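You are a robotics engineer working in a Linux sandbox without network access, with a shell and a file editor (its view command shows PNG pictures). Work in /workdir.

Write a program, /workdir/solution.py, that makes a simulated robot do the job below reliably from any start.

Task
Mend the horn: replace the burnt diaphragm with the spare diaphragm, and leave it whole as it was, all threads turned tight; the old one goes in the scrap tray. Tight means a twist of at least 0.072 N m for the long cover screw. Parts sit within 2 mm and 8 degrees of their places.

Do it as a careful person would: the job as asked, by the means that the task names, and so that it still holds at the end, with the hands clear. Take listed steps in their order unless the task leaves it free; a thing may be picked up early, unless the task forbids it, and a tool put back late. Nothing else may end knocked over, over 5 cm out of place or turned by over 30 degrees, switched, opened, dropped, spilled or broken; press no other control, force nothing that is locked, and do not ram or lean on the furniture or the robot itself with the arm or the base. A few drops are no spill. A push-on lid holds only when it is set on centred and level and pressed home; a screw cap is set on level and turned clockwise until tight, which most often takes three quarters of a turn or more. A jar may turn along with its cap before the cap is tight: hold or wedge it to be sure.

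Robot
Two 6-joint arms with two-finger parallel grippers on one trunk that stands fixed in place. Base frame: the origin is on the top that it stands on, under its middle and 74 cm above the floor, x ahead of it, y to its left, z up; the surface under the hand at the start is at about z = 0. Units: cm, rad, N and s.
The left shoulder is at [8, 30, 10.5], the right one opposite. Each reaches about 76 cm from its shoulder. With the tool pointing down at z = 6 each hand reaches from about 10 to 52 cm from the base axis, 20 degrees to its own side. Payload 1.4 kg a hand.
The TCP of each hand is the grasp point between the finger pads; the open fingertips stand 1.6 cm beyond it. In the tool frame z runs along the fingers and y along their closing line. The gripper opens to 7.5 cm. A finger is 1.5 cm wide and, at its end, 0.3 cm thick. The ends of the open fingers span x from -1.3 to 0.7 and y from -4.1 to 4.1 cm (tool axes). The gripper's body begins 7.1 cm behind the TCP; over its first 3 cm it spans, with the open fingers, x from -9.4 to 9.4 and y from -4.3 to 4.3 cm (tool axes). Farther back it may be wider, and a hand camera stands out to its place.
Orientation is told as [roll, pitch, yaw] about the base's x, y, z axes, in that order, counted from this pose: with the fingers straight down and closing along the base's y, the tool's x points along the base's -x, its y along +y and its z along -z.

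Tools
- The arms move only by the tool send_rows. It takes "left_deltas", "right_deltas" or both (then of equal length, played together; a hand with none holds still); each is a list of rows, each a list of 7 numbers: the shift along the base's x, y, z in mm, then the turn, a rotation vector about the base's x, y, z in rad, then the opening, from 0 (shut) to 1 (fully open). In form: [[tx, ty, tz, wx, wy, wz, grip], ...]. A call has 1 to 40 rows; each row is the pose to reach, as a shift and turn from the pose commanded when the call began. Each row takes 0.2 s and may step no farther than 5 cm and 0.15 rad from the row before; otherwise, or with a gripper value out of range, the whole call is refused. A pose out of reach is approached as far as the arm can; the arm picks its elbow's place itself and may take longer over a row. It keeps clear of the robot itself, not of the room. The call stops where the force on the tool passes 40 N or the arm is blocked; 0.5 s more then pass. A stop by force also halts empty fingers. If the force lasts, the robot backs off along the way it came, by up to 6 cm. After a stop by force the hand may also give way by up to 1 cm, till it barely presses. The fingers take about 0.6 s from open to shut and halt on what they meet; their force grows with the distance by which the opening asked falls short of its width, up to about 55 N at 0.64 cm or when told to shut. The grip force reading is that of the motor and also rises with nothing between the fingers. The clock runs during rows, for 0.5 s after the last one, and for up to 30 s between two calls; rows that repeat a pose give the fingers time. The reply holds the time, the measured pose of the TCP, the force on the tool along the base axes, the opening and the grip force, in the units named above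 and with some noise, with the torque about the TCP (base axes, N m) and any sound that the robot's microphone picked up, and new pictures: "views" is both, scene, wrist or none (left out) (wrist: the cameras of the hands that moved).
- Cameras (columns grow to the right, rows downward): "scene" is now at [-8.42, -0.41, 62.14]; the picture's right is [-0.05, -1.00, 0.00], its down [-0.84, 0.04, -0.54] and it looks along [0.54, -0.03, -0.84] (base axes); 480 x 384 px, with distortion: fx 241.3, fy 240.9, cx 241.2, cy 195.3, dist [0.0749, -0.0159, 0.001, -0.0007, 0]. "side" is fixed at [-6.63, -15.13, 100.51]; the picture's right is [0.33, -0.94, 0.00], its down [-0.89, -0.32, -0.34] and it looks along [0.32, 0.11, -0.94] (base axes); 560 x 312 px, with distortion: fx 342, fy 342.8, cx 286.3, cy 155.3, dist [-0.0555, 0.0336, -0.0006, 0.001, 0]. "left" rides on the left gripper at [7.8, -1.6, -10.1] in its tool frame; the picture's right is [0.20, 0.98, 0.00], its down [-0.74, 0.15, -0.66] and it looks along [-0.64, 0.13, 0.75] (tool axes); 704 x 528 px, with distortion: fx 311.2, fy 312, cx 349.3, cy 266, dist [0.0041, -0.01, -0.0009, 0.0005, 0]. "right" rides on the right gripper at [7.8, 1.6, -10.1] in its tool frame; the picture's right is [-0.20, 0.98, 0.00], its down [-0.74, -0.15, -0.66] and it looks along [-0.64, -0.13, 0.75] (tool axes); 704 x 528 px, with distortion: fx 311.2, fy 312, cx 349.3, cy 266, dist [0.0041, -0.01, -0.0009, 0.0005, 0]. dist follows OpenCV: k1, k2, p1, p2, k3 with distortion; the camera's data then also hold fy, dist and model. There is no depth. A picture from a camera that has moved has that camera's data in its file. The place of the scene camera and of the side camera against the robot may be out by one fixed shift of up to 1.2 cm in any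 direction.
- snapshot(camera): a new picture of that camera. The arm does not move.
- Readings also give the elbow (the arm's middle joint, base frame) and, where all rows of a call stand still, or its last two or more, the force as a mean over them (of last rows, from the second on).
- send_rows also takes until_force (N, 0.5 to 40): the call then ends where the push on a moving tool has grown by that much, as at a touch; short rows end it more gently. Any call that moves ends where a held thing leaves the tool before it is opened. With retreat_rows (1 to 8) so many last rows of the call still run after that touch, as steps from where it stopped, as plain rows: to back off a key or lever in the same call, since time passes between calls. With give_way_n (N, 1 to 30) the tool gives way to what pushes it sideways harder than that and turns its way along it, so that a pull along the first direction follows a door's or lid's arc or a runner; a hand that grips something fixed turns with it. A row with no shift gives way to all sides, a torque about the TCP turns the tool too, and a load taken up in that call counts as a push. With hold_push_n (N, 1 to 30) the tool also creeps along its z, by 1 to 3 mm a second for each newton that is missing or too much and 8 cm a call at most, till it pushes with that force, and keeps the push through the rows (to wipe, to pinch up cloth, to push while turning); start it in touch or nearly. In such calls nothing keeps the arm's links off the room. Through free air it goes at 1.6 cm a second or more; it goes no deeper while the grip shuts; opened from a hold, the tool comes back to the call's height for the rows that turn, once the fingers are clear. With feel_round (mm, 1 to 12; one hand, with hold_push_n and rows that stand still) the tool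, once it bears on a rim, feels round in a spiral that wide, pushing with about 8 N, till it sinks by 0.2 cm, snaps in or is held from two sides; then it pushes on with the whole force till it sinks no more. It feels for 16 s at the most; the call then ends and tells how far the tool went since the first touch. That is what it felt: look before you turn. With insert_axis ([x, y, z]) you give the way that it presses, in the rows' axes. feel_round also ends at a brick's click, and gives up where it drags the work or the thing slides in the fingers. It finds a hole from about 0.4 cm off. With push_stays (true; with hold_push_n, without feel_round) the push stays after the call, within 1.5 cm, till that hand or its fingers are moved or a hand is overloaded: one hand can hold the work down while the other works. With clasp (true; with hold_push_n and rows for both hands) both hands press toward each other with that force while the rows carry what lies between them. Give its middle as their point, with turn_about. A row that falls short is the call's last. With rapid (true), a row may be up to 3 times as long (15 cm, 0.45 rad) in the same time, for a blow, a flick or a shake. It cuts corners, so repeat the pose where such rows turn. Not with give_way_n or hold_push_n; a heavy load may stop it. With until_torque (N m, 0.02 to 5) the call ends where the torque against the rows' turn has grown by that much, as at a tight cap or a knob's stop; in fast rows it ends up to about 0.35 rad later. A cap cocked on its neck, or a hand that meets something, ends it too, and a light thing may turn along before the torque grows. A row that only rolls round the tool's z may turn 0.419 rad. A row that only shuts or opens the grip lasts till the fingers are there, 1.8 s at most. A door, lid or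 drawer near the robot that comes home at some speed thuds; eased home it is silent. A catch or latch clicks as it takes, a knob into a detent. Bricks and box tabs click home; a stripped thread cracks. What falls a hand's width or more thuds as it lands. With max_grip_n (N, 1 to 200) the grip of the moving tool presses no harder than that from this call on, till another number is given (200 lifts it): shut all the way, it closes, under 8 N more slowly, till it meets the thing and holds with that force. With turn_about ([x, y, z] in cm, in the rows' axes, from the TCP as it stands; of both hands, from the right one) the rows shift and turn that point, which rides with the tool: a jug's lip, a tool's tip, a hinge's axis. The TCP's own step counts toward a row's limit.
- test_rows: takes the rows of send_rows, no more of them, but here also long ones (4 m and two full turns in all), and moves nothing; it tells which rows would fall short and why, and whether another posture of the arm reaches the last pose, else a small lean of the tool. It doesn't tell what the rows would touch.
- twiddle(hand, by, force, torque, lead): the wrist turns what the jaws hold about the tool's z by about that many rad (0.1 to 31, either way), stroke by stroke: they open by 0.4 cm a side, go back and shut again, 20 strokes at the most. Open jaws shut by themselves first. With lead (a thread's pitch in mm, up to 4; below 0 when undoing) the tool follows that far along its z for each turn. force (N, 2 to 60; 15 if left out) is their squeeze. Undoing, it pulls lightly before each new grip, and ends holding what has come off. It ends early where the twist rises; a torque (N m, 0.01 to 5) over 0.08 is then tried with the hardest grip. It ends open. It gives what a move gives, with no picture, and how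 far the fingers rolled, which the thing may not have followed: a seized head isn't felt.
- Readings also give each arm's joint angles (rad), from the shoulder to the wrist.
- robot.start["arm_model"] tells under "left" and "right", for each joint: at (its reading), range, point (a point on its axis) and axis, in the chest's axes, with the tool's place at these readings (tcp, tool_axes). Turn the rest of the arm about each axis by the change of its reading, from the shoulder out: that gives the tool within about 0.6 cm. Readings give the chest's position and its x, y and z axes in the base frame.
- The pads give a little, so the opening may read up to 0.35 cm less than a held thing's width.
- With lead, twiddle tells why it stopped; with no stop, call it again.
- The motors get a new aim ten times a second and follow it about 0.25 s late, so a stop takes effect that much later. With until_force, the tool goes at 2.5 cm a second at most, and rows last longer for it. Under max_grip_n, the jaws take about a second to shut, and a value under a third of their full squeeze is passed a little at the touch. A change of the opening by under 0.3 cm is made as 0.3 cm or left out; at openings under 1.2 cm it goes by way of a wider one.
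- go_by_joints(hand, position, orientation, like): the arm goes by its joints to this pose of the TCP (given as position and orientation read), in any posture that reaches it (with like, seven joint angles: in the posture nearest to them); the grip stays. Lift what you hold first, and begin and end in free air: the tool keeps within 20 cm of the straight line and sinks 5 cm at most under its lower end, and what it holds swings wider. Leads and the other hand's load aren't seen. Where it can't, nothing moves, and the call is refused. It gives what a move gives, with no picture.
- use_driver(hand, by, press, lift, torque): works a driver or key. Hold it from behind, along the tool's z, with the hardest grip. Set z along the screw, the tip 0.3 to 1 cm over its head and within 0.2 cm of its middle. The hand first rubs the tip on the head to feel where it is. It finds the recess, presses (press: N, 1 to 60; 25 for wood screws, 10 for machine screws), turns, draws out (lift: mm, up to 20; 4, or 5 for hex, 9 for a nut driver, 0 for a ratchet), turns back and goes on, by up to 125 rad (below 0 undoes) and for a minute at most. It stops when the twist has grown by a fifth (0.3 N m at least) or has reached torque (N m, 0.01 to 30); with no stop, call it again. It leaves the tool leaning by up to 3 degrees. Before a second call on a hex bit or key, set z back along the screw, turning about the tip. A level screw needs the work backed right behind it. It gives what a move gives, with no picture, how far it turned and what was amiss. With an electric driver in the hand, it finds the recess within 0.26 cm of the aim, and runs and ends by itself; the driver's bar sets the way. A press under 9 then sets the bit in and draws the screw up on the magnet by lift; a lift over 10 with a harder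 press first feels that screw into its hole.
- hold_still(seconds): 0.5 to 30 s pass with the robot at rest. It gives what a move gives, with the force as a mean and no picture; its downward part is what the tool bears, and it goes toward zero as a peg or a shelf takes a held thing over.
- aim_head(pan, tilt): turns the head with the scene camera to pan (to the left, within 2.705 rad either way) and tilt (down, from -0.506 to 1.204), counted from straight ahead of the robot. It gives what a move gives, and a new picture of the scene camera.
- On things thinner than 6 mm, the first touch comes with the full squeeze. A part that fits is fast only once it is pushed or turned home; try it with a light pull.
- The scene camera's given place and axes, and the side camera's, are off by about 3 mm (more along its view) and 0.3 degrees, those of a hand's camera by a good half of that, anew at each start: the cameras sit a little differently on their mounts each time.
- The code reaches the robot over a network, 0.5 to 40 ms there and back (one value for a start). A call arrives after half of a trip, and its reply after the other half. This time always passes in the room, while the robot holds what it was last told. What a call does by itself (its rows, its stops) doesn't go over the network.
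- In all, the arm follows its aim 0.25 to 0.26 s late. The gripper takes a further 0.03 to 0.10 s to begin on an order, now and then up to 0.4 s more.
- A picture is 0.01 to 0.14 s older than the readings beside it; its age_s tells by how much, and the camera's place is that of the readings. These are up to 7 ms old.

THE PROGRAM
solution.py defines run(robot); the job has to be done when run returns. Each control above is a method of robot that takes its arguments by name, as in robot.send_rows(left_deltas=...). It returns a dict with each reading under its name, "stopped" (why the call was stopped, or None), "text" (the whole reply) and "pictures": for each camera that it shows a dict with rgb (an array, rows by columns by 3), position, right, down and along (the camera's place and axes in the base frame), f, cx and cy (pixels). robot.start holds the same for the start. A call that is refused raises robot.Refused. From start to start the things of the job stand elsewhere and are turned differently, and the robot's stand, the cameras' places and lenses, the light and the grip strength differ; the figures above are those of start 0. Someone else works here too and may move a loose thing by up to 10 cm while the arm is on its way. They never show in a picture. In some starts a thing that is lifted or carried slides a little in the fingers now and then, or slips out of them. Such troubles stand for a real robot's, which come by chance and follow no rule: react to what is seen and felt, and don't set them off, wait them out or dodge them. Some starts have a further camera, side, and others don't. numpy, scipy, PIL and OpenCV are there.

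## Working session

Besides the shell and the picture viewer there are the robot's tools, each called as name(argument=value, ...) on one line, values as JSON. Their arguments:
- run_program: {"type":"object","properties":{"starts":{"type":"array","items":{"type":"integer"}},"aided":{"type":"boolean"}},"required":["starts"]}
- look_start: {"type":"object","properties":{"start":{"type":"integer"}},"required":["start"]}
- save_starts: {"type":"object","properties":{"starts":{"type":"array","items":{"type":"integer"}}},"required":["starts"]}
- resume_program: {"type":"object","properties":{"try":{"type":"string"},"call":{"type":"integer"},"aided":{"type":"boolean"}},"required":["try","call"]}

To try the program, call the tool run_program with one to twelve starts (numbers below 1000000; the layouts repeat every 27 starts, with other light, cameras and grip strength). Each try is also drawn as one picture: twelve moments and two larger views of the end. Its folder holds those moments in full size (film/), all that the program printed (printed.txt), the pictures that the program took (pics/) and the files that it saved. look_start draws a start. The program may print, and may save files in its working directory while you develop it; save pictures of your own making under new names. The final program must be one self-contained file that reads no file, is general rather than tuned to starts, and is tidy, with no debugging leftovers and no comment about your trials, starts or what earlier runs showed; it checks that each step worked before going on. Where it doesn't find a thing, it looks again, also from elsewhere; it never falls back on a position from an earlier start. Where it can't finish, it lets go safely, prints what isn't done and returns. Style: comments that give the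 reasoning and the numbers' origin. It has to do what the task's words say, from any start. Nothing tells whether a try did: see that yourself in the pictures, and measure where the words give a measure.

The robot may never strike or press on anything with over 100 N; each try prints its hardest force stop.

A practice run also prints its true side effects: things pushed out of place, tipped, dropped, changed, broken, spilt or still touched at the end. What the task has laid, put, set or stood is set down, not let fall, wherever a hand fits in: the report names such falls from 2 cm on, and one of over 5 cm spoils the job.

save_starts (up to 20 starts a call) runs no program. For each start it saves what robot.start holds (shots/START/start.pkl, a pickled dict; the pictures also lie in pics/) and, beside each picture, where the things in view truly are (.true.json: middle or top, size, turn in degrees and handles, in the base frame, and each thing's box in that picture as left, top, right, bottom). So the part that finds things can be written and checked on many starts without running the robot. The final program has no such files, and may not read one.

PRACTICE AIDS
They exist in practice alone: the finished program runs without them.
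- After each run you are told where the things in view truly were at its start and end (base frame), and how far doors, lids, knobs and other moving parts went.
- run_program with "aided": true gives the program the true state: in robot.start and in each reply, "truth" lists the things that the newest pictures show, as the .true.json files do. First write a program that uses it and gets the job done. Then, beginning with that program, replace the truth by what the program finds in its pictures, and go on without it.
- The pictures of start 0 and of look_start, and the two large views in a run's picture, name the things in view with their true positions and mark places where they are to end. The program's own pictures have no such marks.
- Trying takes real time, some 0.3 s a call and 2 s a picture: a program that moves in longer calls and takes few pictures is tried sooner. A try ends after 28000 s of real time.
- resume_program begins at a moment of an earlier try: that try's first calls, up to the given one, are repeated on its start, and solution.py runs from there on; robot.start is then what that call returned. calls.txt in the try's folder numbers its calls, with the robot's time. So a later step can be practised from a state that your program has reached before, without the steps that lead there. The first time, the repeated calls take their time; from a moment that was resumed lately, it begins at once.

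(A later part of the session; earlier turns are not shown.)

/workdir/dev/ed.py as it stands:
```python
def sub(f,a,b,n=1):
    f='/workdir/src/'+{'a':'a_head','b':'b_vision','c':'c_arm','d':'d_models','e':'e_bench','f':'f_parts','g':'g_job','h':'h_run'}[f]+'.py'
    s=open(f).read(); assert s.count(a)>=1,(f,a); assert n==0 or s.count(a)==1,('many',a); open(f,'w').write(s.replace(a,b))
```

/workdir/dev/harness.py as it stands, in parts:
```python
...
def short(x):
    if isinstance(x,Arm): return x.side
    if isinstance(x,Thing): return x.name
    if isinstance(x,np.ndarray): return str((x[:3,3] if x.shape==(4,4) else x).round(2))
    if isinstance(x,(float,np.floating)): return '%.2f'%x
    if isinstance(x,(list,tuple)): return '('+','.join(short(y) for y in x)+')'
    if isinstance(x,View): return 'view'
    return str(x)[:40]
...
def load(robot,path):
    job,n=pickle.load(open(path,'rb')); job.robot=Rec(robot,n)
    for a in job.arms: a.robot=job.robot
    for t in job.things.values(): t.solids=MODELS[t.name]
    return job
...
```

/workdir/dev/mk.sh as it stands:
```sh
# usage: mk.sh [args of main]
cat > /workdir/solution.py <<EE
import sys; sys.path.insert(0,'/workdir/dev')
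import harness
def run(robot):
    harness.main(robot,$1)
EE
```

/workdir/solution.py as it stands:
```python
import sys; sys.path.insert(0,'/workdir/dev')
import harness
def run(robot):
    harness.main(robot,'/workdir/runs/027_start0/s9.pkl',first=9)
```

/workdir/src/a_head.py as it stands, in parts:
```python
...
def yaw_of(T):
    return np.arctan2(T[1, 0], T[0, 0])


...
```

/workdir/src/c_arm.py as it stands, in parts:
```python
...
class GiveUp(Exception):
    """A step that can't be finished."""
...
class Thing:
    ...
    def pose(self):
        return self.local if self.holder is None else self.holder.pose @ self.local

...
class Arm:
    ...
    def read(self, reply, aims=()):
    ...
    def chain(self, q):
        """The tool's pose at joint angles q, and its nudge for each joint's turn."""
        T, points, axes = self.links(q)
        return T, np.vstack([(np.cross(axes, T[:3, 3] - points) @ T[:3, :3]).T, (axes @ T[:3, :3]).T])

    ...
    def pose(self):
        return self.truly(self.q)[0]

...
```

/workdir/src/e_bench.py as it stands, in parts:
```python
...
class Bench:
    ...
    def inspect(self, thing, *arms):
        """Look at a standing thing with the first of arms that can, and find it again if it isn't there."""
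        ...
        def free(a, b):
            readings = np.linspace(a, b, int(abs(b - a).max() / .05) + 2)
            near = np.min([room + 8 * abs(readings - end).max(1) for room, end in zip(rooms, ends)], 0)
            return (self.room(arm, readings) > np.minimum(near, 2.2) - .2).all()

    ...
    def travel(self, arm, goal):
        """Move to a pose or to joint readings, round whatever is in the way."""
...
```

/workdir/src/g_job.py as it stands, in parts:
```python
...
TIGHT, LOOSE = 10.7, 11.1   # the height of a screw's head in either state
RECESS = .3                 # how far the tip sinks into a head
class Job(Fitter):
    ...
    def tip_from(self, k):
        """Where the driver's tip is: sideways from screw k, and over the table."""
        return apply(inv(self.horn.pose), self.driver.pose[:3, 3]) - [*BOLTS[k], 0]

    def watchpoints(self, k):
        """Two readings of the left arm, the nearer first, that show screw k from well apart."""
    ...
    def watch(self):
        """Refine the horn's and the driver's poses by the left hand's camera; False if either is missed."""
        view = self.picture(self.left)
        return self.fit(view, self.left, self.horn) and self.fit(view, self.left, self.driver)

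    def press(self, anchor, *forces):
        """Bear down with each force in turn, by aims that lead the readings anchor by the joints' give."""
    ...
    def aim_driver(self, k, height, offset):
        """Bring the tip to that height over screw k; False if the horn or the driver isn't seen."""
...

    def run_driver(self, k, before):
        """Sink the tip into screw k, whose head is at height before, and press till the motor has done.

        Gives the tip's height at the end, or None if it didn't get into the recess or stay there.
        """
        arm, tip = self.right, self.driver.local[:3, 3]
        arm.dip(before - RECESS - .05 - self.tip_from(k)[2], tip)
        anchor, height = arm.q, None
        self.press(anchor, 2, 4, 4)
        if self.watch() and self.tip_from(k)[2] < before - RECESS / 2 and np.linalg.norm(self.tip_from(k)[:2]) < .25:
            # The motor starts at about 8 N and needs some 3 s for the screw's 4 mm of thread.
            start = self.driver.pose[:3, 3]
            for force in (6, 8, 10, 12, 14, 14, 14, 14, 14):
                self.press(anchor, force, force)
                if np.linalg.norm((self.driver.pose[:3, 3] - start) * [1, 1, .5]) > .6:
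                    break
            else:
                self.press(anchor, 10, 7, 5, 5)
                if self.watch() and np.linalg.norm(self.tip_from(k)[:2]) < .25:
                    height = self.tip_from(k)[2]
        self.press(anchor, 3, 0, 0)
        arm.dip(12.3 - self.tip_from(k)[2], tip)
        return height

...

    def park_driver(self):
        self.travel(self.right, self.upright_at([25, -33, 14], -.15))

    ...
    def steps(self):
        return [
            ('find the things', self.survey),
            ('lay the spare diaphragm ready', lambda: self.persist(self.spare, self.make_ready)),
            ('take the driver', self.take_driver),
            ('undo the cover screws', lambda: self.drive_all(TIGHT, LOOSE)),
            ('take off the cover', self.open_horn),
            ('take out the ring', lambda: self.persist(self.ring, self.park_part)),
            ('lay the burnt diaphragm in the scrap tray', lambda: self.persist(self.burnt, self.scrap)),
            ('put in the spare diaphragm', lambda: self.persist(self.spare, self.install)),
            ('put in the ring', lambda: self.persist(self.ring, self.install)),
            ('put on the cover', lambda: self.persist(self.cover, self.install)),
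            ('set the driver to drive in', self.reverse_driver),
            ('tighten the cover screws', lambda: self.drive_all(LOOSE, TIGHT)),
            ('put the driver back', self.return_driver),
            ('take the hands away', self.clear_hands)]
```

```bash
cd /workdir/dev; cat > t35.py <<'E'
from harness import *
run=sys.argv[1]; a,b=int(sys.argv[2]),int(sys.argv[3])
job,n=pickle.load(open(sys.argv[4],'rb')); arm=job.right
for l in open('/workdir/runs/%s/sends.jsonl'%run):
    d=json.loads(l)
    if a<=d['n']<=b and d['side']=='right':
        q=np.array(d['q']); aim=np.array(d['aims'][-1]); T=arm.chain(q)[0]@job.driver.local; A=arm.chain(aim)[0]@job.driver.local
        print(d['n'],'t %.1f'%d['t'],'tip',T[:3,3],'yaw %.1f aimyaw %.1f'%(np.degrees(yaw_of(T)),np.degrees(yaw_of(A))),'tilt',(T[:2,2]*57).round(1),'lead',((aim-q-d['trim']-np.array(d['strain']))*1000).round(0),'F',d['F'])
E
python t35.py 028_start0 449 545 ../runs/028_start0/s11.pkl
```

```text
450 t 679.5 tip [42.41 -8.46 11.9 ] yaw 29.4 aimyaw 29.3 tilt [-2.3 -2.7] lead [ 1. 16. -3.  1.  1.  0.] F [-1.9, -0.8, -4.4]
451 t 680.5 tip [42.47 -8.49 11.7 ] yaw 29.5 aimyaw 29.3 tilt [-2.2 -2.5] lead [-0. 18. -1.  1.  0.  3.] F [-1.2, -1.8, -3.1]
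452 t 681.4 tip [42.5  -8.52 11.67] yaw 29.5 aimyaw 29.3 tilt [-2.2 -2.5] lead [-2. 22. -1.  1. -1.  0.] F [-0.8, -0.4, -2.5]
453 t 682.5 tip [42.44 -8.55 11.58] yaw 29.4 aimyaw 29.4 tilt [-2.  -2.4] lead [ 0. -1. -0. -1. -0. -0.] F [-0.7, 0.6, 0.3]
455 t 684.4 tip [42.39 -8.54 11.53] yaw 29.5 aimyaw 29.4 tilt [-1.9 -2.4] lead [ 0. -2. -1. -1.  2.  1.] F [2.4, 1.7, 6.0]
456 t 685.3 tip [42.36 -8.58 11.46] yaw 29.5 aimyaw 29.4 tilt [-1.8 -2.3] lead [ 0. -1. -3. -0.  1. -0.] F [0.5, 0.4, 3.4]
457 t 686.3 tip [42.28 -8.62 11.37] yaw 29.5 aimyaw 29.4 tilt [-1.7 -2.3] lead [ 0. -2. -4. -1.  1.  1.] F [0.9, 1.7, 6.5]
458 t 687.2 tip [42.24 -8.61 11.23] yaw 29.7 aimyaw 29.3 tilt [-1.3 -2.1] lead [  0. -10.   3.  -3.   3.   2.] F [-0.7, -0.2, 4.9]
459 t 688.1 tip [42.08 -8.65 11.07] yaw 29.7 aimyaw 29.3 tilt [-1.  -1.9] lead [  0. -11.   2.  -3.   4.   2.] F [1.7, 1.7, 8.6]
460 t 689.1 tip [42.04 -8.65 10.98] yaw 29.7 aimyaw 29.3 tilt [-0.8 -1.9] lead [  0. -12.   2.  -2.   4.   2.] F [0.5, 1.6, 7.9]
461 t 690.0 tip [42.04 -8.71 10.94] yaw 29.6 aimyaw 29.3 tilt [-0.8 -1.8] lead [  0. -13.   2.  -2.   3.   2.] F [0.8, 1.9, 7.4]
462 t 690.9 tip [42.06 -8.7  10.87] yaw 29.6 aimyaw 29.3 tilt [-0.7 -1.8] lead [  0. -15.   2.  -1.   3.   2.] F [0.9, 1.6, 7.7]
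463 t 691.8 tip [42.05 -8.7  10.76] yaw 29.6 aimyaw 29.3 tilt [-0.6 -1.7] lead [  0. -16.   0.   1.   3.   2.] F [0.4, -0.1, 9.6]
464 t 693.2 tip [42.26 -8.73 11.06] yaw 31.2 aimyaw 29.4 tilt [-1.4 -1.5] lead [  0. -11.  -0.  -6.  15.  28.] F [1.3, 0.6, 3.1]
466 t 695.6 tip [42.36 -8.68 11.21] yaw 31.2 aimyaw 29.4 tilt [-1.7 -1.6] lead [  0. -11.   2.  -8.  15.  28.] F [1.5, 1.2, 0.0]
467 t 697.1 tip [42.28 -8.74 12.46] yaw 31.5 aimyaw 31.0 tilt [-3.3 -2.4] lead [ -2. -16.  -4.   4.   3.   6.] F [1.2, 1.1, -4.3]
468 t 698.3 tip [42.26 -8.72 12.93] yaw 31.5 aimyaw 31.4 tilt [-3.9 -2.8] lead [ -2. -16.   1.   1.   1.   0.] F [1.2, 0.4, -3.0]
469 t 699.2 tip [42.32 -8.69 13.32] yaw 31.6 aimyaw 31.4 tilt [-4.4 -3.1] lead [ -2. -12.  -1.   4.   0.   0.] F [2.6, 2.5, 0.2]
470 t 700.7 tip [42.38 -8.53 13.74] yaw 29.8 aimyaw 28.8 tilt [-2.9 -3.2] lead [ -3.  12. -11.  12.   8.  10.] F [-3.2, -1.2, -6.0]
471 t 701.5 tip [42.38 -8.53 13.74] yaw 29.8 aimyaw 28.8 tilt [-2.9 -3.2] lead [ -3.  12. -11.  11.   8.   9.] F [-3.4, -1.2, -7.1]
473 t 704.3 tip [41.87 -8.68 12.3 ] yaw 29.6 aimyaw 29.4 tilt [-2.  -2.9] lead [  6. -14.  14. -16.   5.   6.] F [1.3, 1.1, -2.9]
476 t 710.4 tip [42.08 -8.57 12.17] yaw 29.6 aimyaw 29.2 tilt [-2.1 -3. ] lead [ 6. 14.  3. -7. 13.  2.] F [-1.7, -1.1, -3.5]
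477 t 711.3 tip [42.2  -8.69 12.08] yaw 29.8 aimyaw 29.9 tilt [-2.2 -2.7] lead [  4.   6.   3. -11.   6.  -7.] F [-2.3, -0.8, -4.9]
478 t 712.2 tip [42.51 -8.57 12.31] yaw 29.8 aimyaw 29.8 tilt [-2.7 -2.9] lead [  4. -16.   6.  -7.   5.  -3.] F [1.8, 1.0, -1.9]
479 t 713.2 tip [42.44 -8.7  12.15] yaw 29.5 aimyaw 29.5 tilt [-2.7 -2.8] lead [  4. -15.   5.   0.  -0.   3.] F [3.3, 1.3, 0.2]
480 t 714.1 tip [42.23 -8.65 12.14] yaw 29.3 aimyaw 29.1 tilt [-2.5 -3.1] lead [  4. -16.   6.  -1.   4.   3.] F [3.7, 1.4, -0.7]
481 t 715.0 tip [42.65 -8.47 12.49] yaw 29.4 aimyaw 29.6 tilt [-3.4 -3.4] lead [  4. -14.   1.   4.   3.  -7.] F [2.8, 0.5, -0.2]
482 t 716.0 tip [42.32 -8.7  12.17] yaw 29.3 aimyaw 29.5 tilt [-3.  -3.2] lead [  4. -15.   3.   4.   2.  -5.] F [5.4, 3.2, 2.3]
483 t 716.9 tip [42.28 -8.67 12.15] yaw 29.3 aimyaw 29.1 tilt [-2.9 -3.2] lead [  4. -17.  -1.  -3.   3.   5.] F [1.1, 0.6, -2.9]
485 t 718.8 tip [42.47 -8.56 12.35] yaw 29.4 aimyaw 29.2 tilt [-3.4 -3.5] lead [  4. -13.  -1.  -2.   4.   4.] F [1.9, 0.7, -1.8]
486 t 719.7 tip [42.19 -8.69 11.95] yaw 29.4 aimyaw 29.2 tilt [-2.9 -3.3] lead [  4. -11.  -1.   2.   4.   3.] F [3.5, 1.5, -0.4]
487 t 720.6 tip [42.45 -8.65 12.35] yaw 29.6 aimyaw 29.7 tilt [-3.8 -3.5] lead [  4. -11.  -1.  -0.   2.  -2.] F [-0.5, -0.2, -5.7]
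488 t 721.6 tip [42.38 -8.62 12.28] yaw 29.5 aimyaw 29.2 tilt [-3.7 -3.6] lead [  4. -10.   2.   4.   3.   7.] F [2.9, 1.8, -0.5]
490 t 723.5 tip [42.36 -8.64 11.82] yaw 29.6 aimyaw 29.4 tilt [-3.2 -3.3] lead [ 1. 14. -5.  2.  2.  1.] F [-2.7, -1.5, -4.7]
491 t 724.4 tip [42.37 -8.69 11.29] yaw 29.5 aimyaw 29.3 tilt [-2.5 -2.9] lead [-2.  8.  0. -2. -0.  0.] F [-2.6, -2.0, -5.4]
492 t 725.5 tip [42.31 -8.72 11.19] yaw 29.5 aimyaw 29.4 tilt [-2.4 -2.8] lead [ 0. -1. -1. -1. -0. -0.] F [-0.5, -0.3, -1.9]
494 t 727.4 tip [42.25 -8.73 11.14] yaw 29.9 aimyaw 29.4 tilt [-2.3 -2.7] lead [ 0. -1. -2. -1.  3.  5.] F [-0.1, 0.7, 6.6]
495 t 728.3 tip [42.21 -8.72 10.99] yaw 30.2 aimyaw 29.4 tilt [-2.1 -2.6] lead [ 0. -3. -4.  1.  7.  8.] F [0.8, 0.4, 3.5]
496 t 729.2 tip [42.15 -8.75 10.94] yaw 31.3 aimyaw 29.4 tilt [-2.2 -2.3] lead [ 0. -3. -5.  1. 17. 25.] F [0.1, -0.6, 6.6]
497 t 730.1 tip [42.07 -8.76 10.89] yaw 31.4 aimyaw 29.4 tilt [-2.1 -2.3] lead [ 0. -2. -6.  1. 18. 25.] F [1.9, 0.0, 10.1]
498 t 731.1 tip [41.92 -8.82 10.76] yaw 31.4 aimyaw 29.3 tilt [-1.8 -2.2] lead [ 0. -2. -8.  1. 18. 25.] F [0.3, -0.2, 10.0]
499 t 732.0 tip [41.92 -8.82 10.76] yaw 31.4 aimyaw 29.3 tilt [-1.8 -2.2] lead [ 0. -2. -8.  1. 18. 25.] F [0.0, -0.2, 11.0]
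500 t 733.0 tip [41.92 -8.82 10.76] yaw 31.4 aimyaw 29.3 tilt [-1.8 -2.2] lead [ 0. -2. -8.  1. 18. 25.] F [0.9, -0.3, 8.2]
501 t 733.9 tip [41.92 -8.82 10.76] yaw 31.4 aimyaw 29.3 tilt [-1.8 -2.2] lead [ 0. -2. -8.  1. 18. 25.] F [0.9, -0.6, 10.0]
502 t 734.8 tip [41.92 -8.82 10.76] yaw 31.4 aimyaw 29.3 tilt [-1.8 -2.2] lead [ 0. -2. -8.  1. 18. 25.] F [1.1, 0.9, 8.7]
503 t 736.1 tip [42.28 -8.72 11.1 ] yaw 31.2 aimyaw 29.4 tilt [-2.5 -2.4] lead [ 0. -2. -3.  0. 15. 24.] F [0.8, 0.0, 3.1]
505 t 738.2 tip [42.41 -8.72 11.24] yaw 31.0 aimyaw 29.4 tilt [-2.7 -2.5] lead [ 0. -0. -2.  2. 13. 24.] F [1.5, -1.2, -0.3]
506 t 739.8 tip [42.42 -8.73 11.43] yaw 31.2 aimyaw 31.0 tilt [-3.3 -2.7] lead [  1. -37. -12.  10.   1.   3.] F [6.5, 2.9, -2.8]
507 t 743.2 tip [36.65 -3.93 13.77] yaw 39.5 aimyaw 39.5 tilt [-2.5 -3.8] lead [  6.  11. -10.  15.   2.   3.] F [-1.2, -2.1, -5.7]
508 t 744.0 tip [36.65 -3.93 13.77] yaw 39.5 aimyaw 39.5 tilt [-2.5 -3.8] lead [  6.  12. -11.  13.   2.   4.] F [-0.8, -2.5, -6.6]
511 t 748.6 tip [36.18 -4.27 12.34] yaw 39.6 aimyaw 39.9 tilt [-2.1 -3.3] lead [ 6. -5. -2. -2.  5. -4.] F [1.9, 1.8, 0.2]
514 t 754.2 tip [36.18 -4.27 12.33] yaw 39.7 aimyaw 40.0 tilt [-2.1 -3.3] lead [ 4. -8.  2. -9.  3. -7.] F [-0.7, -0.3, -4.7]
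515 t 755.1 tip [36.36 -4.28 12.38] yaw 39.7 aimyaw 40.1 tilt [-2.4 -3.3] lead [ 4. -8.  2. -8.  1. -6.] F [1.1, 0.7, -1.5]
516 t 756.1 tip [36.34 -4.27 12.37] yaw 39.7 aimyaw 39.5 tilt [-2.4 -3.3] lead [ 4. -8.  2. -6.  1.  6.] F [0.9, 0.1, -2.8]
517 t 757.0 tip [36.24 -4.14 12.36] yaw 39.5 aimyaw 39.4 tilt [-2.1 -3.5] lead [ 4. -9.  2. -6.  3.  3.] F [-1.7, -0.8, -7.0]
518 t 757.9 tip [36.37 -4.23 12.39] yaw 39.7 aimyaw 40.0 tilt [-2.4 -3.3] lead [ 4. -7.  2. -4.  1. -4.] F [0.4, 1.1, -2.9]
519 t 758.9 tip [36.23 -4.18 12.32] yaw 39.6 aimyaw 39.5 tilt [-2.2 -3.5] lead [  4. -10.   8.  -1.   3.   3.] F [2.0, 1.0, -1.4]
520 t 759.8 tip [36.28 -4.24 12.32] yaw 39.8 aimyaw 40.0 tilt [-2.3 -3.4] lead [ 4. -7.  5. -2.  3. -5.] F [2.1, 1.3, -1.1]
522 t 761.7 tip [36.28 -4.24 12.04] yaw 39.8 aimyaw 39.6 tilt [-2.  -3.2] lead [-0. 17. -2.  1.  3.  0.] F [-0.7, 0.3, -2.4]
523 t 762.6 tip [36.32 -4.26 11.66] yaw 39.8 aimyaw 39.6 tilt [-1.5 -2.9] lead [-2. 16. -1.  0.  0. -0.] F [-0.6, -0.8, -2.2]
524 t 763.6 tip [36.3  -4.25 11.61] yaw 39.8 aimyaw 39.5 tilt [-1.5 -2.8] lead [-2. 19. -0. -0.  1.  0.] F [-1.2, -0.8, -2.8]
525 t 764.7 tip [36.18 -4.25 11.55] yaw 39.9 aimyaw 39.7 tilt [-1.3 -2.8] lead [ 0. -1.  0. -2.  3.  0.] F [0.0, 0.7, 0.0]
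527 t 766.5 tip [36.15 -4.26 11.51] yaw 39.8 aimyaw 39.7 tilt [-1.2 -2.8] lead [ 0. -1. -1. -2.  2. -1.] F [1.7, 1.0, 5.2]
528 t 767.5 tip [36.09 -4.28 11.42] yaw 40.0 aimyaw 39.6 tilt [-1.  -2.7] lead [ 0. -1. -2. -2.  4.  0.] F [0.6, 0.9, 2.0]
529 t 768.4 tip [36.06 -4.26 11.36] yaw 40.0 aimyaw 39.6 tilt [-1.  -2.7] lead [ 0. -2. -3. -0.  5.  1.] F [1.4, 0.7, 4.5]
530 t 769.5 tip [35.96 -4.38 11.19] yaw 39.8 aimyaw 39.6 tilt [-0.7 -2.5] lead [ 0. -1. -8.  2.  2. -1.] F [-0.8, -0.7, 4.0]
531 t 770.5 tip [35.88 -4.45 11.04] yaw 39.9 aimyaw 39.6 tilt [-0.6 -2.3] lead [ -0.  -1. -11.   4.   2.  -1.] F [2.0, 1.8, 9.7]
532 t 771.4 tip [35.85 -4.43 10.97] yaw 39.8 aimyaw 39.6 tilt [-0.5 -2.4] lead [ -0.  -1. -14.   6.   1.  -3.] F [0.9, 2.7, 8.9]
533 t 772.3 tip [35.81 -4.46 10.89] yaw 39.7 aimyaw 39.6 tilt [-0.4 -2.3] lead [ -0.  -0. -16.   7.   1.  -3.] F [2.0, 2.3, 8.3]
534 t 773.2 tip [35.82 -4.46 10.85] yaw 39.7 aimyaw 39.6 tilt [-0.4 -2.3] lead [ -0.  -1. -18.   9.   1.  -3.] F [2.3, 0.5, 7.2]
535 t 774.2 tip [35.78 -4.51 10.82] yaw 41.3 aimyaw 39.6 tilt [-0.5 -1.9] lead [ -0.  -1. -17.   7.  16.  20.] F [1.5, -0.2, 7.4]
536 t 775.5 tip [36.16 -4.33 11.13] yaw 41.2 aimyaw 39.7 tilt [-1.2 -2.3] lead [ -0.  -1. -14.   6.  13.  21.] F [0.9, -0.2, 3.2]
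538 t 777.6 tip [36.3  -4.28 11.25] yaw 41.1 aimyaw 39.7 tilt [-1.5 -2.4] lead [ -0.  -1. -11.   7.  11.  20.] F [1.8, -0.5, -2.0]
539 t 779.2 tip [36.26 -4.28 11.38] yaw 41.4 aimyaw 41.1 tilt [-1.9 -2.7] lead [  1. -39. -13.   9.   3.   4.] F [3.0, 2.2, -4.3]
540 t 784.8 tip [ 27.38 -32.92  14.9 ] yaw -9.2 aimyaw -9.5 tilt [-4.6 -0.4] lead [ 4. -4. 14.  5.  5.  5.] F [0.6, 1.7, -1.1]
542 t 793.0 tip [ 35.85 -30.79   6.01] yaw -19.6 aimyaw -19.9 tilt [ 5.6 -4.4] lead [ 7.  7.  3. -4.  6.  8.] F [-1.0, -0.2, -2.8]
543 t 793.7 tip [ 35.85 -30.8    6.  ] yaw -19.6 aimyaw -19.9 tilt [ 5.6 -4.3] lead [ 7.  9.  6. -5.  5.  7.] F [-0.8, -0.1, -3.5]
544 t 794.5 tip [ 35.85 -30.8    6.  ] yaw -19.6 aimyaw -19.9 tilt [ 5.6 -4.3] lead [ 7.  9.  6. -5.  5.  7.] F [-1.1, -0.4, -2.7]
545 t 798.9 tip [ 44.73 -44.12  10.33] yaw -13.5 aimyaw -13.3 tilt [-3.8  0.5] lead [-3. 11. -7.  0. -4. -1.] F [-1.9, 0.9, -5.5]
```

```bash
cd /workdir/dev; grep -n "horn" ../runs/028_start0/printed.txt | sed -n 1,80p | cut -c1-190 | awk '{print}' | grep -E " (4[0-9][0-9]|5[0-9][0-9]) l" ; sed -n '/STEP 3/,/STEP 4/p' ../runs/026_start0/printed.txt | grep -E "^ *(p |<|>|= right.dip)" | cut -c1-160 | head -70
```

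```text
50: .  406 l horn 0.99/194 step [ 1.8  1.8 -1.2  0.1  0.1  0.3] sd [2.2 2.3 3.2 0.4 0.3 0.3] ERR [-8.8 -0.6 -0.5] mm yaw -1 tilt 0
54:  .  411 l horn 0.98/216 step [-1.1 -2.   1.5 -0.2 -0.1 -0.3] sd [1.3 1.3 1.4 0.2 0.2 0.2] ERR [-8.8 -0.6 -0.5] mm yaw -1 tilt 0
56:  .  414 l horn 0.98/203 step [-0.9  0.1 -1.7  0.2  0.2  0. ] sd [2.4 1.9 1.8 0.3 0.4 0.4] ERR [-8.9 -0.6 -0.5] mm yaw -1 tilt 0
59:  .  418 l horn 0.97/201 step [ 0.1 -0.1 -0.1 -0.   0.   0. ] sd [0.3 0.5 0.3 0.2 0.2 0.2] ERR [-9.  -0.8 -0.5] mm yaw -1 tilt 0
65:  .  423 l horn 0.98/202 step [ 0. -0. -0. -0.  0.  0.] sd [0.3 0.4 0.3 0.2 0.1 0.2] ERR [-9.  -0.8 -0.5] mm yaw -1 tilt 0
77:  .  434 l horn 0.98/203 step [-0. -0. -0. -0.  0.  0.] sd [0.2 0.3 0.3 0.2 0.1 0.1] ERR [-9.  -0.8 -0.5] mm yaw -1 tilt 0
85:  .  442 l horn 0.98/206 step [ 0.8  0.5 -0.1 -0.   0.   0.1] sd [0.5 0.4 0.4 0.1 0.1 0.2] ERR [-9.  -0.8 -0.5] mm yaw -1 tilt 0
87:  .  445 l horn 1.00/205 step [ 0.3  0.2  1.3 -0.1 -0.1 -0. ] sd [2.2 2.1 1.9 0.3 0.3 0.4] ERR [-9.2 -1.  -0.5] mm yaw -1 tilt 0
90:  .  449 l horn 1.00/206 step [-0.1  0.1  0.2  0.  -0.1 -0.1] sd [0.3 0.3 0.3 0.1 0.1 0.2] ERR [-9.2 -1.  -0.5] mm yaw -1 tilt 0
96:  .  454 l horn 1.00/206 step [-0.1  0.   0.1 -0.  -0.1 -0. ] sd [0.3 0.3 0.3 0.1 0.1 0.2] ERR [-9.2 -1.  -0.5] mm yaw -1 tilt 0
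109:  .M 465 l horn 1.00/205 step [-1.9  2.5  0.2 -0.  -0.1 -5.5] sd [0.3 0.2 0.3 0.1 0.1 0.1] ERR [-9.2 -0.5 -0.5] mm yaw -0 tilt 0
115:  .  472 l horn 1.00/205 step [ 0.  -0.1  0.   0.  -0.   0. ] sd [0.4 0.4 0.3 0.2 0.2 0.2] ERR [-9.9 -0.7 -0.5] mm yaw -0 tilt 0
117:  .  475 l horn 0.98/208 step [ 0.3  0.4 -1.3  0.1  0.1  0.1] sd [2.2 2.  1.9 0.3 0.4 0.4] ERR [-10.   -0.7  -0.5] mm yaw -0 tilt 0
120:  .  484 l horn 0.98/209 step [ 0.1 -0.1 -0.1 -0.   0.1  0. ] sd [0.3 0.4 0.3 0.2 0.2 0.2] ERR [-9.5 -0.6 -0.5] mm yaw -0 tilt 0
123:  .  489 l horn 0.98/209 step [ 0. -0. -0. -0.  0.  0.] sd [0.3 0.3 0.3 0.2 0.1 0.2] ERR [-9.3 -0.6 -0.5] mm yaw -0 tilt 0
129:  .  493 l horn 0.99/210 step [ 0. -0. -0. -0.  0.  0.] sd [0.2 0.3 0.3 0.2 0.1 0.2] ERR [-9.2 -0.5 -0.5] mm yaw -0 tilt 0
142:  .  504 l horn 0.98/207 step [-0. -0. -0. -0.  0.  0.] sd [0.2 0.3 0.2 0.2 0.1 0.1] ERR [-9.2 -0.5 -0.5] mm yaw -0 tilt 0
150:  .  510 l horn 0.98/222 step [-0.4 -0.8  0.5 -0.  -0.  -0.1] sd [0.7 0.5 0.9 0.2 0.2 0.2] ERR [-9.2 -0.7 -0.5] mm yaw -0 tilt 0
152:  .  513 l horn 0.98/206 step [-0.1 -0.2 -0.2  0.   0.  -0.1] sd [2.1 2.2 2.2 0.3 0.3 0.4] ERR [-9.2 -0.8 -0.5] mm yaw -0 tilt 0
155:  .  521 l horn 0.97/205 step [-0. -0.  0.  0. -0. -0.] sd [0.4 0.3 0.3 0.1 0.1 0.2] ERR [-9.1 -0.9 -0.5] mm yaw -0 tilt 0
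161:  .  526 l horn 0.98/206 step [-0.1  0.   0.   0.  -0.  -0. ] sd [0.3 0.3 0.3 0.1 0.1 0.2] ERR [-9.3 -0.9 -0.5] mm yaw -0 tilt 0
174:  .  537 l horn 0.92/192 step [-0.6 -0.6 -0.1  0.2 -0.2 -0.1] sd [0.3 0.3 0.3 0.1 0.1 0.1] ERR [-8.2 -1.  -0.5] mm yaw 1 tilt 0
> inspect(horn, left) #34 t78
> drive(2, 10.70, 11.10) #37 t90
 > aim_driver(2, 11.45, (0,0)) #37 t90
 < aim_driver True
 > run_driver(2, 10.70) #69 t128
  = right.dip(-1.10, [12.07 -0.04 11.12]) 0.31 at [ 35.8  -12.98  26.79] w 4.16 F [-1.8, -2.1, -1.6] calls 3
  p (2, 4, 4) tip [ 35.09 -13.49  10.36] F [1.8, 0.1, 1.9] [-0.02, 0.01, 0.02]
  p (6, 6) tip [ 35.09 -13.49  10.48] F [2.5, 0.5, 4.6] [-0.01, 0.0, 0.04]
  p (8, 8) tip [ 35.05 -13.51  10.45] F [0.9, 1.3, 4.1] [0.05, -0.06, 0.02]
  p (10, 10) tip [ 35.07 -13.45  10.38] F [0.6, -0.3, 7.0] [-0.06, 0.02, 0.0]
  p (12, 12) tip [ 35.04 -13.46  10.43] F [-2.0, 0.6, 8.6] [-0.04, 0.21, 0.0]
  p (14, 14) tip [ 34.96 -13.46  10.52] F [-0.8, -1.3, 11.2] [-0.05, 0.25, -0.04]
  p (14, 14) tip [ 34.98 -13.48  10.7 ] F [-1.1, 0.3, 11.0] [-0.01, 0.16, -0.04]
  p (14, 14) tip [ 35.   -13.47  10.69] F [-0.9, -0.6, 10.0] [-0.02, 0.12, 0.04]
  p (14, 14) tip [ 34.99 -13.44  10.69] F [-0.3, -0.7, 10.4] [-0.07, 0.11, -0.03]
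  p (14, 14) tip [ 34.99 -13.44  10.69] F [-0.6, -1.3, 10.5] [-0.04, 0.11, 0.01]
  p (10, 7, 5, 5) tip [ 35.1  -13.47  10.74] F [-1.1, -0.8, 2.1] [-0.06, 0.08, -0.02]
  p (3, 0, 0) tip [ 35.21 -13.58  10.82] F [0.7, -1.6, -3.9] [-0.07, 0.07, 0.08]
  = right.dip(1.47, [12.07 -0.04 11.12]) 0.05 at [ 35.07 -13.52  28.79] w 4.16 F [1.5, 0.7, -0.2] calls 3
 < run_driver 10.81
> drive(0, 10.70, 11.10) #89 t148
 > aim_driver(0, 11.45, (0,0)) #89 t148
 < aim_driver True
 > run_driver(0, 10.70) #101 t166
  = right.dip(-1.13, [12.04 -0.03 11.14]) 0.06 at [42.16 -9.35 26.76] w 4.16 F [-4.5, -1.8, -4.2] calls 3
  p (2, 4, 4) tip [41.07 -9.91 10.46] F [1.7, 0.6, -0.4] [0.11, -0.11, -0.04]
  p (6, 6) tip [41.02 -9.87 10.45] F [2.1, 0.9, 1.2] [0.12, -0.17, -0.02]
  p (8, 8) tip [41.02 -9.87 10.44] F [-0.2, -1.3, 6.0] [-0.11, 0.17, -0.03]
  p (10, 10) tip [41.04 -9.89 10.39] F [-1.8, -1.5, 8.0] [-0.17, 0.27, -0.04]
  p (12, 12) tip [41.04 -9.83 10.5 ] F [-0.7, -0.5, 10.8] [-0.18, 0.32, -0.03]
  p (14, 14) tip [40.97 -9.88 10.61] F [-1.8, 0.4, 12.0] [-0.12, 0.34, -0.06]
  p (14, 14) tip [40.97 -9.92 10.66] F [-1.1, -0.6, 10.4] [-0.03, 0.13, -0.01]
  p (14, 14) tip [40.97 -9.92 10.66] F [-0.7, -0.1, 8.7] [-0.08, 0.11, -0.02]
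  p (14, 14) tip [40.97 -9.92 10.66] F [-1.4, 0.1, 10.7] [-0.06, 0.18, 0.0]
  p (14, 14) tip [40.97 -9.92 10.66] F [-1.1, 0.2, 9.8] [-0.01, 0.15, -0.02]
  p (10, 7, 5, 5) tip [41.08 -9.92 10.73] F [-2.7, -1.9, -0.7] [-0.03, 0.07, -0.01]
  p (3, 0, 0) tip [41.12 -9.93 10.79] F [1.0, 1.7, 0.1] [-0.09, 0.1, 0.03]
  = right.dip(1.48, [12.04 -0.03 11.14]) 0.12 at [41.57 -9.75 28.52] w 4.16 F [0.8, -0.3, -4.2] calls 3
 < run_driver 10.78
> drive(1, 10.70, 11.10) #121 t187
 > aim_driver(1, 11.45, (0,0)) #121 t187
 < aim_driver True
 > run_driver(1, 10.70) #133 t205
  = right.dip(-1.11, [12.07 -0.01 11.11]) 0.25 at [35.92 -5.54 26.8 ] w 4.16 F [-1.2, -1.9, -2.1] calls 3
  p (2, 4, 4) tip [34.94 -6.42 10.51] F [-1.8, -2.7, -4.0] [0.12, -0.11, 0.05]
  p (6, 6) tip [34.94 -6.47 10.53] F [-0.1, -1.4, -0.4] [0.09, -0.09, 0.04]
  p (8, 8) tip [34.91 -6.38 10.54] F [-0.2, -0.7, 2.3] [0.07, -0.1, -0.02]
  p (10, 10) tip [34.91 -6.37 10.47] F [-0.6, -0.9, 7.2] [-0.19, 0.19, -0.03]
  p (12, 12) tip [34.91 -6.37 10.57] F [-0.7, -0.7, 9.6] [-0.19, 0.18, -0.03]
  p (14, 14) tip [34.8  -6.39 10.66] F [-1.0, -0.4, 10.9] [-0.2, 0.29, -0.03]
  p (14, 14) tip [34.83 -6.43 10.82] F [0.0, 0.6, 8.4] [-0.02, 0.08, 0.02]
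  p (14, 14) tip [34.82 -6.41 10.82] F [-1.0, -0.4, 7.6] [-0.06, 0.05, 0.0]
  p (14, 14) tip [34.83 -6.43 10.82] F [-0.5, -0.1, 9.4] [-0.03, 0.03, 0.01]
  p (14, 14) tip [34.82 -6.41 10.82] F [-1.5, -0.2, 9.1] [-0.05, 0.07, -0.03]
  p (10, 7, 5, 5) tip [35.01 -6.44 10.83] F [0.1, -0.3, 1.1] [-0.07, 0.1, 0.03]
  p (3, 0, 0) tip [35.19 -6.53 10.87] F [-0.2, -1.4, -3.3] [0.05, -0.01, 0.04]
  = right.dip(1.45, [12.07 -0.01 11.11]) 0.03 at [35.47 -6.12 28.65] w 4.16 F [0.4, 0.4, -2.4] calls 3
 < run_driver 10.86
```

```bash
cd /workdir/dev; cat > e1.py <<'E'
from ed import sub
import re
s=open('/workdir/src/g_job.py').read()
a=s.index("    def run_driver(self"); b=s.index("    def park_driver(self")
new='''    def on_screw(self, k, low, high):
        """Whether the tip is seen in the recess of screw k with its head between those heights."""
        return self.watch() and np.linalg.norm(self.tip_from(k)[:2]) < .25 and low < self.tip_from(k)[2] + RECESS < high

    def run_motor(self, anchor, forces):
        """Bear down till the clutch clicks; True if it did, None if the tip slipped off."""
        start = self.driver.pose[:3, 3]
        for force in forces:
            self.press(anchor, force, force)
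            if 'click' in self.right.reply['text']:
                return True
            if np.linalg.norm((self.driver.pose[:3, 3] - start) * [1, 1, .5]) > .8:
                return None
        return False

    def run_driver(self, k, top, tighten):
        """Sink the tip into screw k, whose head is no higher than top, and run the motor; True if it has done."""
        arm, tip = self.right, self.driver.local[:3, 3]
        arm.dip(TIGHT - RECESS - .05 - self.tip_from(k)[2], tip)
        anchor, done = arm.q, False
        self.press(anchor, 2, 4, 4)
        if self.on_screw(k, 0, top + RECESS / 2):
            # The motor starts at about 8 N and needs some 4 s for the screw's 4 mm of thread. Going in,
            # the screw draws away from the tip, and the harder push also keeps the horn from turning along.
            clicked = self.run_motor(anchor, (7, 10, 13, *([17] * 12 if tighten else [15] * 5)))
            if clicked:
                # The clutch lets go at about 0.2 N m. That twist stays in the wrist and would jam the tip.
                anchor = anchor + 1.6 * (arm.q - anchor) * [0, 0, 0, 0, 1, 1]
            self.press(anchor, 10, 7, 5, 5)
            head = TIGHT if tighten else LOOSE
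            done = clicked is tighten and self.on_screw(k, head - .2, head + .2)
        self.press(anchor, 3, 0, 0)
        for _ in range(3):
            if arm.dip(12.3 - self.tip_from(k)[2], tip) < .7:
                break
            self.press(arm.q, -1, -2, 0, 0)
        return done

    def drive(self, k, tighten):
        """Run screw k in till it is tight, or out till it is free."""
        top = LOOSE if tighten else TIGHT
        for offset in ((0, 0), (0, 0), (.12, 0), (-.06, .1), (-.06, -.1), (0, 0)):
            if not self.aim_driver(k, LOOSE + .35, offset):
                self.park_driver()
                self.inspect(self.horn, self.left)
            elif self.run_driver(k, top, tighten):
                return
            else:
                top = LOOSE
        raise GiveUp(f'screw {k + 1} could not be turned')

    def drive_all(self, tighten):
        self.inspect(self.horn, self.left)
        self.travel(self.left, self.watchpoints(0)[0])
        for k in (2, 0, 1):
            self.drive(k, tighten)
        self.park_driver()

'''
open('/workdir/src/g_job.py','w').write(s[:a]+new+s[b:])
sub('g',"self.drive_all(TIGHT, LOOSE)","self.drive_all(False)")
sub('g',"self.drive_all(LOOSE, TIGHT)","self.drive_all(True)")
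E
python e1.py; bash mk.sh "'/workdir/runs/028_start0/s11.pkl',first=11,last=11"; cat ../solution.py
```

```text
import sys; sys.path.insert(0,'/workdir/dev')
import harness
def run(robot):
    harness.main(robot,'/workdir/runs/028_start0/s11.pkl',first=11,last=11)
```

resume_program(try="028_start0", call=404, aided=true)

```text
start 0: the program ran to its end; ended at 652 s after 26 calls; force stops 0; side effects: hn drivers power is still touched; picture: runs/029_start0/film.png
truly, at the start (base frame, cm): spare diaphragm middle [18.2, -11.6, 0.8], turned 173.0 degrees; blue driver cover middle [38.2, -10.0, 9.8], turned -90.0 degrees; scrap top [38.8, 18.0, 0.4], turned -90.0 degrees; way bar (green end pushed in: it drives in; red: o middle [43.6, -42.7, 10.8], slid to -0.5 (shut -0.5, open 0.5); electric cross screwdriver middle [43.6, -43.1, 15.9], turned -13.0 degrees; electric cross screwdriver shaft middle [43.5, -43.2, 5.5], turned to 0.1 degrees (shut 0.0, open 360.0); scrap tray middle [38.8, 18.0, 1.5], turned -90.0 degrees; pink packing pad middle [28.3, -28.0, 0.4], turned -90.0 degrees; tool block middle [47.6, -44.2, 3.5], turned -13.0 degrees; cross screwdriver middle [51.6, -45.1, 10.1], turned -13.0 degrees; spirit bottle middle [23.3, -38.0, 4.1], turned -91.0 degrees; speaker horn middle [37.8, -10.0, 4.2], turned -90.0 degrees; leaflet middle [58.5, -14.1, 13.3], turned -89.0 degrees; screw block middle [26.8, 6.0, 1.3], turned -90.0 degrees
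truly, at the end (base frame, cm): spare diaphragm middle [37.8, -10.0, 8.6], turned -90.0 degrees; blue driver cover middle [38.2, -9.9, 9.8], turned -90.0 degrees; long cover screw middle [41.9, -10.0, 9.4], turned 45.0 degrees; long cover screw middle [35.8, -6.4, 9.4], turned 30.0 degrees; long cover screw middle [35.7, -13.5, 9.0], turned -59.0 degrees; burnt diaphragm middle [38.8, 18.0, 1.2], turned -57.0 degrees; scrap top [38.8, 18.0, 0.4], turned -90.0 degrees; electric cross screwdriver middle [36.1, -13.0, 25.7], turned 33.0 degrees; way bar (green end pushed in: it drives in; red: o middle [36.2, -13.6, 20.6], slid to 0.5 (shut -0.5, open 0.5); electric cross screwdriver shaft middle [35.8, -13.4, 15.3], turned to 11512.6 degrees (shut 0.0, open 360.0); speaker horn middle [37.8, -10.0, 4.2], turned -90.0 degrees; screw block middle [26.8, 6.0, 1.3], turned -90.0 degrees; scrap tray middle [38.8, 18.0, 1.5], turned -90.0 degrees; leaflet middle [58.5, -14.1, 13.3], turned -89.0 degrees; pink packing pad middle [28.3, -28.0, 0.4], turned -90.0 degrees; spirit bottle middle [23.3, -38.0, 4.1], turned -91.0 degrees
truly, parts that move: way bar (green end pushed in: it drives in; red: o slides from -5 (shut) to 5 (open) mm: -5 at the start, -5 to 5 on the way, 5 at the end; electric cross screwdriver shaft turns from 0 (shut) to 360 (open) degrees: 0.1 at the start, 0.1 to 13468.8 on the way, 11512.6 at the end
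lt [ 0.2 -0.4]
  .  414 l horn 0.98/202 step [-0.3  0.5 -1.6  0.2  0.2  0.1] sd [2.3 1.9 1.8 0.3 0.4 0.4] ERR [-8.8 -0.6 -0.5] mm yaw -1 tilt 0
  .  414 l driver 1.00/96 step [-1.2  1.6 -0.7  0.2  0.1  0. ] sd [0.9 1.4 0.8 0.4 0.3 0.4] ERR [-9.3 -0.8  0.6] mm tilt [ 0.4 -0. ]
  = right.settle([ 35.62 -13.16  27.86], (0.05,0.05,0.25), 0.03, [12.04 -0.04 11.15]) True at [ 35.66 -13.12  27.76] w 4.16 F [1.0, -0.1, -1.3] calls 2
  .  417 l horn 0.98/203 step [ 0.  -0.1 -0.  -0.   0.   0. ] sd [0.3 0.5 0.3 0.2 0.2 0.2] ERR [-9.  -0.7 -0.5] mm yaw -1 tilt 0
  .  417 l driver 0.95/84 step [-0.   0.2  0.3 -0.1 -0.2  0.1] sd [0.5 0.7 0.4 0.2 0.2 0.3] ERR [-8.4 -1.2 -0. ] mm tilt [ 0.6 -0.3]
 < aim_driver True
 > run_driver(2, 11.10, True) #417 t640
  = right.dip(-1.03, [12.03 -0.04 11.16]) 0.31 at [ 35.95 -12.93  27.17] w 4.16 F [-3.2, -1.6, -0.2] calls 3
  p (2, 4, 4) tip [ 34.89 -13.65  10.93] F [-1.4, -1.0, -0.4] [0.01, 0.03, -0.01]
  .  422 l horn 0.98/202 step [ 0. -0. -0. -0.  0.  0.] sd [0.3 0.4 0.3 0.2 0.1 0.2] ERR [-9.  -0.7 -0.5] mm yaw -1 tilt 0
  .  422 l driver 0.98/93 step [-0.1 -0.  -0.1 -0.  -0.  -0. ] sd [0.9 0.9 0.9 0.2 0.3 0.3] ERR [-9.2 -1.5  0.2] mm tilt [ 0.4 -0.3]
  p (7, 7) tip [ 34.87 -13.65  10.91] F [0.2, -0.2, 2.1] [0.08, -0.12, -0.01]
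  p (10, 10) tip [ 34.8  -13.6   10.85] F [0.2, 0.0, 5.0] [0.02, -0.02, 0.0]
  p (13, 13) tip [ 34.79 -13.64  10.76] F [1.0, -0.1, 8.4] [0.03, -0.04, -0.05]
  p (17, 17) tip [ 34.55 -13.65  10.63] F [0.6, 1.3, 9.9] [0.21, -0.25, 0.01]
  p (17, 17) tip [ 34.59 -13.67  10.53] F [0.2, 1.4, 10.1] [0.1, -0.11, -0.01]
  p (17, 17) tip [ 34.61 -13.69  10.38] F [1.1, 1.6, 10.7] [0.13, 0.0, 0.13]
   ## 429 heard: click
  p (17, 17) tip [ 34.59 -13.68  10.38] F [1.1, 0.8, 10.7] [0.0, -0.07, 0.09]
FAILED tighten the cover screws Refused('row 1 steps farther than a row can; nothing moved')
  File "/workdir/src/g_job.py", line 88, in press
    arm.send(aims)
    ~~~~~~~~^^^^^^
  File "/workdir/dev/harness.py", line 84, in send
    try: return _send(a,aims,**o)
                ~~~~~^^^^^^^^^^^^
  File "/workdir/src/c_arm.py", line 281, in send
    reply = self.robot.send_rows(**{self.side + '_deltas': np.array(rows).tolist()}, **options)
  File "/workdir/dev/harness.py", line 11, in g
    o=f(**kw); s.last={**s.last,**o}; s.n+=1
           ~~~~~~~~~~~~^^
```

```bash
cd /workdir/dev; cat > e2.py <<'E'
from ed import sub
sub('c','''        """Play rows through these joint aims. False if the robot cut the move short."""
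        for first in range(0, len(aims), 40):
''','''        """Play rows through these joint aims. False if the robot cut the move short."""
        # A row may step 5 cm and 0.15 rad at most, so longer steps are split.
        aims = [aim for a, b in zip([self.aim, *aims], aims)
                for aim in np.linspace(a, b, self.rows(a, b, (4.5, .135)) + 1)[1:]]
        for first in range(0, len(aims), 40):
''')
sub('c','''    def send(self, aims, **options):''','''    def rows(self, start, stop, pace):
        """The number of even steps from start to stop in each of which the hand shifts and turns by less than pace."""
        speeds = np.array([self.chain(at)[1] @ (stop - start) for at in np.linspace(start, stop, 3)])
        return int((np.linalg.norm(speeds.reshape(3, 2, 3), axis=2) / pace).max()) + 1

    def send(self, aims, **options):''')
sub('c','''            speeds = np.array([self.chain(at)[1] @ (stop - q) for at in np.linspace(q, stop, 3)])
            rows = int((np.linalg.norm(speeds.reshape(3, 2, 3), axis=2) / [pace, .04 * pace]).max()) + 1
''','''            rows = self.rows(q, stop, (pace, .04 * pace))
''')
sub('g',"self.press(anchor, 10, 7, 5, 5)","self.press(anchor, 13, 10, 7, 5, 5)")
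E
python e2.py
```

```text
(no output)
```

resume_program(try="028_start0", call=404, aided=true)

```text
start 0: the program ran to its end; ended at 736 s after 90 calls; force stops 0; side effects: hn drivers power is still touched; picture: runs/030_start0/film.png
truly, at the start (base frame, cm): spare diaphragm middle [18.2, -11.6, 0.8], turned 173.0 degrees; blue driver cover middle [38.2, -10.0, 9.8], turned -90.0 degrees; scrap top [38.8, 18.0, 0.4], turned -90.0 degrees; way bar (green end pushed in: it drives in; red: o middle [43.6, -42.7, 10.8], slid to -0.5 (shut -0.5, open 0.5); electric cross screwdriver middle [43.6, -43.1, 15.9], turned -13.0 degrees; electric cross screwdriver shaft middle [43.5, -43.2, 5.5], turned to 0.1 degrees (shut 0.0, open 360.0); scrap tray middle [38.8, 18.0, 1.5], turned -90.0 degrees; pink packing pad middle [28.3, -28.0, 0.4], turned -90.0 degrees; tool block middle [47.6, -44.2, 3.5], turned -13.0 degrees; cross screwdriver middle [51.6, -45.1, 10.1], turned -13.0 degrees; spirit bottle middle [23.3, -38.0, 4.1], turned -91.0 degrees; speaker horn middle [37.8, -10.0, 4.2], turned -90.0 degrees; leaflet middle [58.5, -14.1, 13.3], turned -89.0 degrees; screw block middle [26.8, 6.0, 1.3], turned -90.0 degrees
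truly, at the end (base frame, cm): blue driver cover middle [38.2, -10.0, 9.8], turned -91.0 degrees; long cover screw middle [41.8, -10.1, 9.0], turned -68.0 degrees; long cover screw middle [35.7, -6.5, 9.0], turned -88.0 degrees; burnt diaphragm middle [38.8, 18.0, 1.2], turned -57.0 degrees; scrap top [38.8, 18.0, 0.4], turned -90.0 degrees; electric cross screwdriver middle [26.0, -33.1, 29.5], turned -9.0 degrees; way bar (green end pushed in: it drives in; red: o middle [26.0, -33.6, 24.4], slid to 0.5 (shut -0.5, open 0.5); electric cross screwdriver shaft middle [26.2, -33.1, 19.1], turned to 7604.8 degrees (shut 0.0, open 360.0); screw block middle [26.8, 6.0, 1.3], turned -90.0 degrees; scrap tray middle [38.8, 18.0, 1.5], turned -90.0 degrees; speaker horn middle [37.7, -10.0, 4.2], turned -91.0 degrees; spirit bottle middle [23.3, -38.0, 4.1], turned -91.0 degrees; leaflet middle [58.5, -14.1, 13.3], turned -89.0 degrees; pink packing pad middle [28.3, -28.0, 0.4], turned -90.0 degrees; cross screwdriver middle [51.6, -45.1, 10.1], turned -13.0 degrees; tool block middle [47.6, -44.2, 3.5], turned -13.0 degrees
truly, parts that move: way bar (green end pushed in: it drives in; red: o slides from -5 (shut) to 5 (open) mm: -5 at the start, -5 to 5 on the way, 5 at the end; electric cross screwdriver shaft turns from 0 (shut) to 360 (open) degrees: 0.1 at the start, 0.1 to 13468.8 on the way, 7604.8 at the end
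3 -1.  -0.5] mm yaw -1 tilt 0
  .  468 l driver 1.00/97 step [ 0.7 -1.6  0.1 -0.1  0.2 -0. ] sd [1.7 1.9 1.2 0.3 0.5 0.4] ERR [-6.2 -2.   0. ] mm tilt [ 0.5 -0.1]
  .  471 l horn 0.98/222 step [-0.3 -0.5 -1.   0.1  0.1 -0. ] sd [2.2 1.7 1.9 0.3 0.4 0.3] ERR [-9.3 -1.1 -0.5] mm yaw -1 tilt 0
  .  471 l driver 0.95/100 step [-1.1  2.2 -0.2  0.3  0.1 -0. ] sd [0.8 1.3 0.7 0.3 0.3 0.4] ERR [-8.5 -0.  -0.5] mm tilt [ 0.4 -0.1]
  = right.settle([35.59 -5.98 27.84], (0.05,0.05,0.25), 0.03, [12.04 -0.01 11.13]) True at [35.59 -5.97 27.81] w 4.16 F [1.6, 1.4, -2.6] calls 3
  .  475 l horn 0.98/222 step [ 0.1 -0.1 -0.1  0.   0.   0. ] sd [0.3 0.4 0.3 0.2 0.1 0.2] ERR [-9.2 -1.1 -0.5] mm yaw -1 tilt 0
  .  475 l driver 0.95/93 step [-0.4  0.3 -0.1  0.1  0.1 -0. ] sd [0.5 0.5 0.4 0.2 0.2 0.3] ERR [-8.9 -0.1  0.3] mm tilt [ 0.6 -0. ]
 < aim_driver True
 > run_driver(1, 11.10, True) #475 t712
  = right.dip(-1.07, [12.04 -0.01 11.13]) 0.05 at [35.99 -5.8  27.06] w 4.16 F [-2.7, -1.9, -4.1] calls 3
  p (2, 4, 4) tip [34.94 -6.58 10.8 ] F [1.0, 0.5, 1.9] [0.01, 0.03, -0.03]
  .  480 l horn 0.98/222 step [ 0.  -0.  -0.1  0.   0.   0. ] sd [0.3 0.3 0.3 0.2 0.1 0.1] ERR [-9.2 -1.1 -0.5] mm yaw -1 tilt 0
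  .  480 l driver 0.94/92 step [-0.1  0.4  0.2 -0.1 -0.1  0.1] sd [0.9 0.9 0.9 0.2 0.3 0.3] ERR [-8.9 -1.4  0.2] mm tilt [ 0.6 -0.4]
  p (7, 7) tip [34.85 -6.5  10.8 ] F [-2.9, -1.4, -1.5] [0.09, -0.11, -0.01]
  p (10, 10) tip [34.85 -6.51 10.78] F [-0.5, -0.3, 6.1] [0.06, -0.07, 0.0]
  p (13, 13) tip [34.78 -6.54 10.71] F [0.0, 0.8, 6.8] [0.12, -0.05, -0.06]
  p (17, 17) tip [34.63 -6.6  10.59] F [0.6, 1.8, 11.6] [0.12, -0.04, -0.04]
  p (17, 17) tip [34.62 -6.6  10.49] F [1.4, 1.5, 11.6] [0.17, -0.09, -0.02]
  p (17, 17) tip [34.62 -6.61 10.4 ] F [3.5, -0.5, 12.9] [0.18, 0.37, 0.61]
   ## 487 heard: click
  p (17, 17) tip [34.62 -6.63 10.4 ] F [2.2, 0.6, 11.1] [0.08, -0.09, 0.16]
  p (13, 10, 7, 5, 5) tip [34.81 -6.52 10.42] F [0.4, 0.6, -1.3] [0.07, -0.16, 0.03]
  .  489 l horn 0.98/223 step [-0.6 -0.2  0.   0.1 -0.1 -0.2] sd [0.2 0.3 0.3 0.1 0.1 0.1] ERR [-8.2 -1.  -0.5] mm yaw 0 tilt 0
  .  489 l driver 0.90/92 step [ 0.2 -0.6 -0.1 -0.2 -0.  -0. ] sd [2.  2.2 2.2 0.3 0.5 0.4] ERR [-8.2 -0.4  0.1] mm tilt [ 0.7 -0.1]
  p (3, 0, 0) tip [34.94 -6.54 10.48] F [-3.8, -2.3, -6.0] [0.02, -0.05, 0.01]
  = right.dip(1.84, [12.04 -0.01 11.13]) -0.11 at [35.13 -6.1  28.99] w 4.16 F [0.6, 1.6, -4.3] calls 3
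 < run_driver True
=== STEP 12 put the driver back call 494 t 736.2 real 206
```

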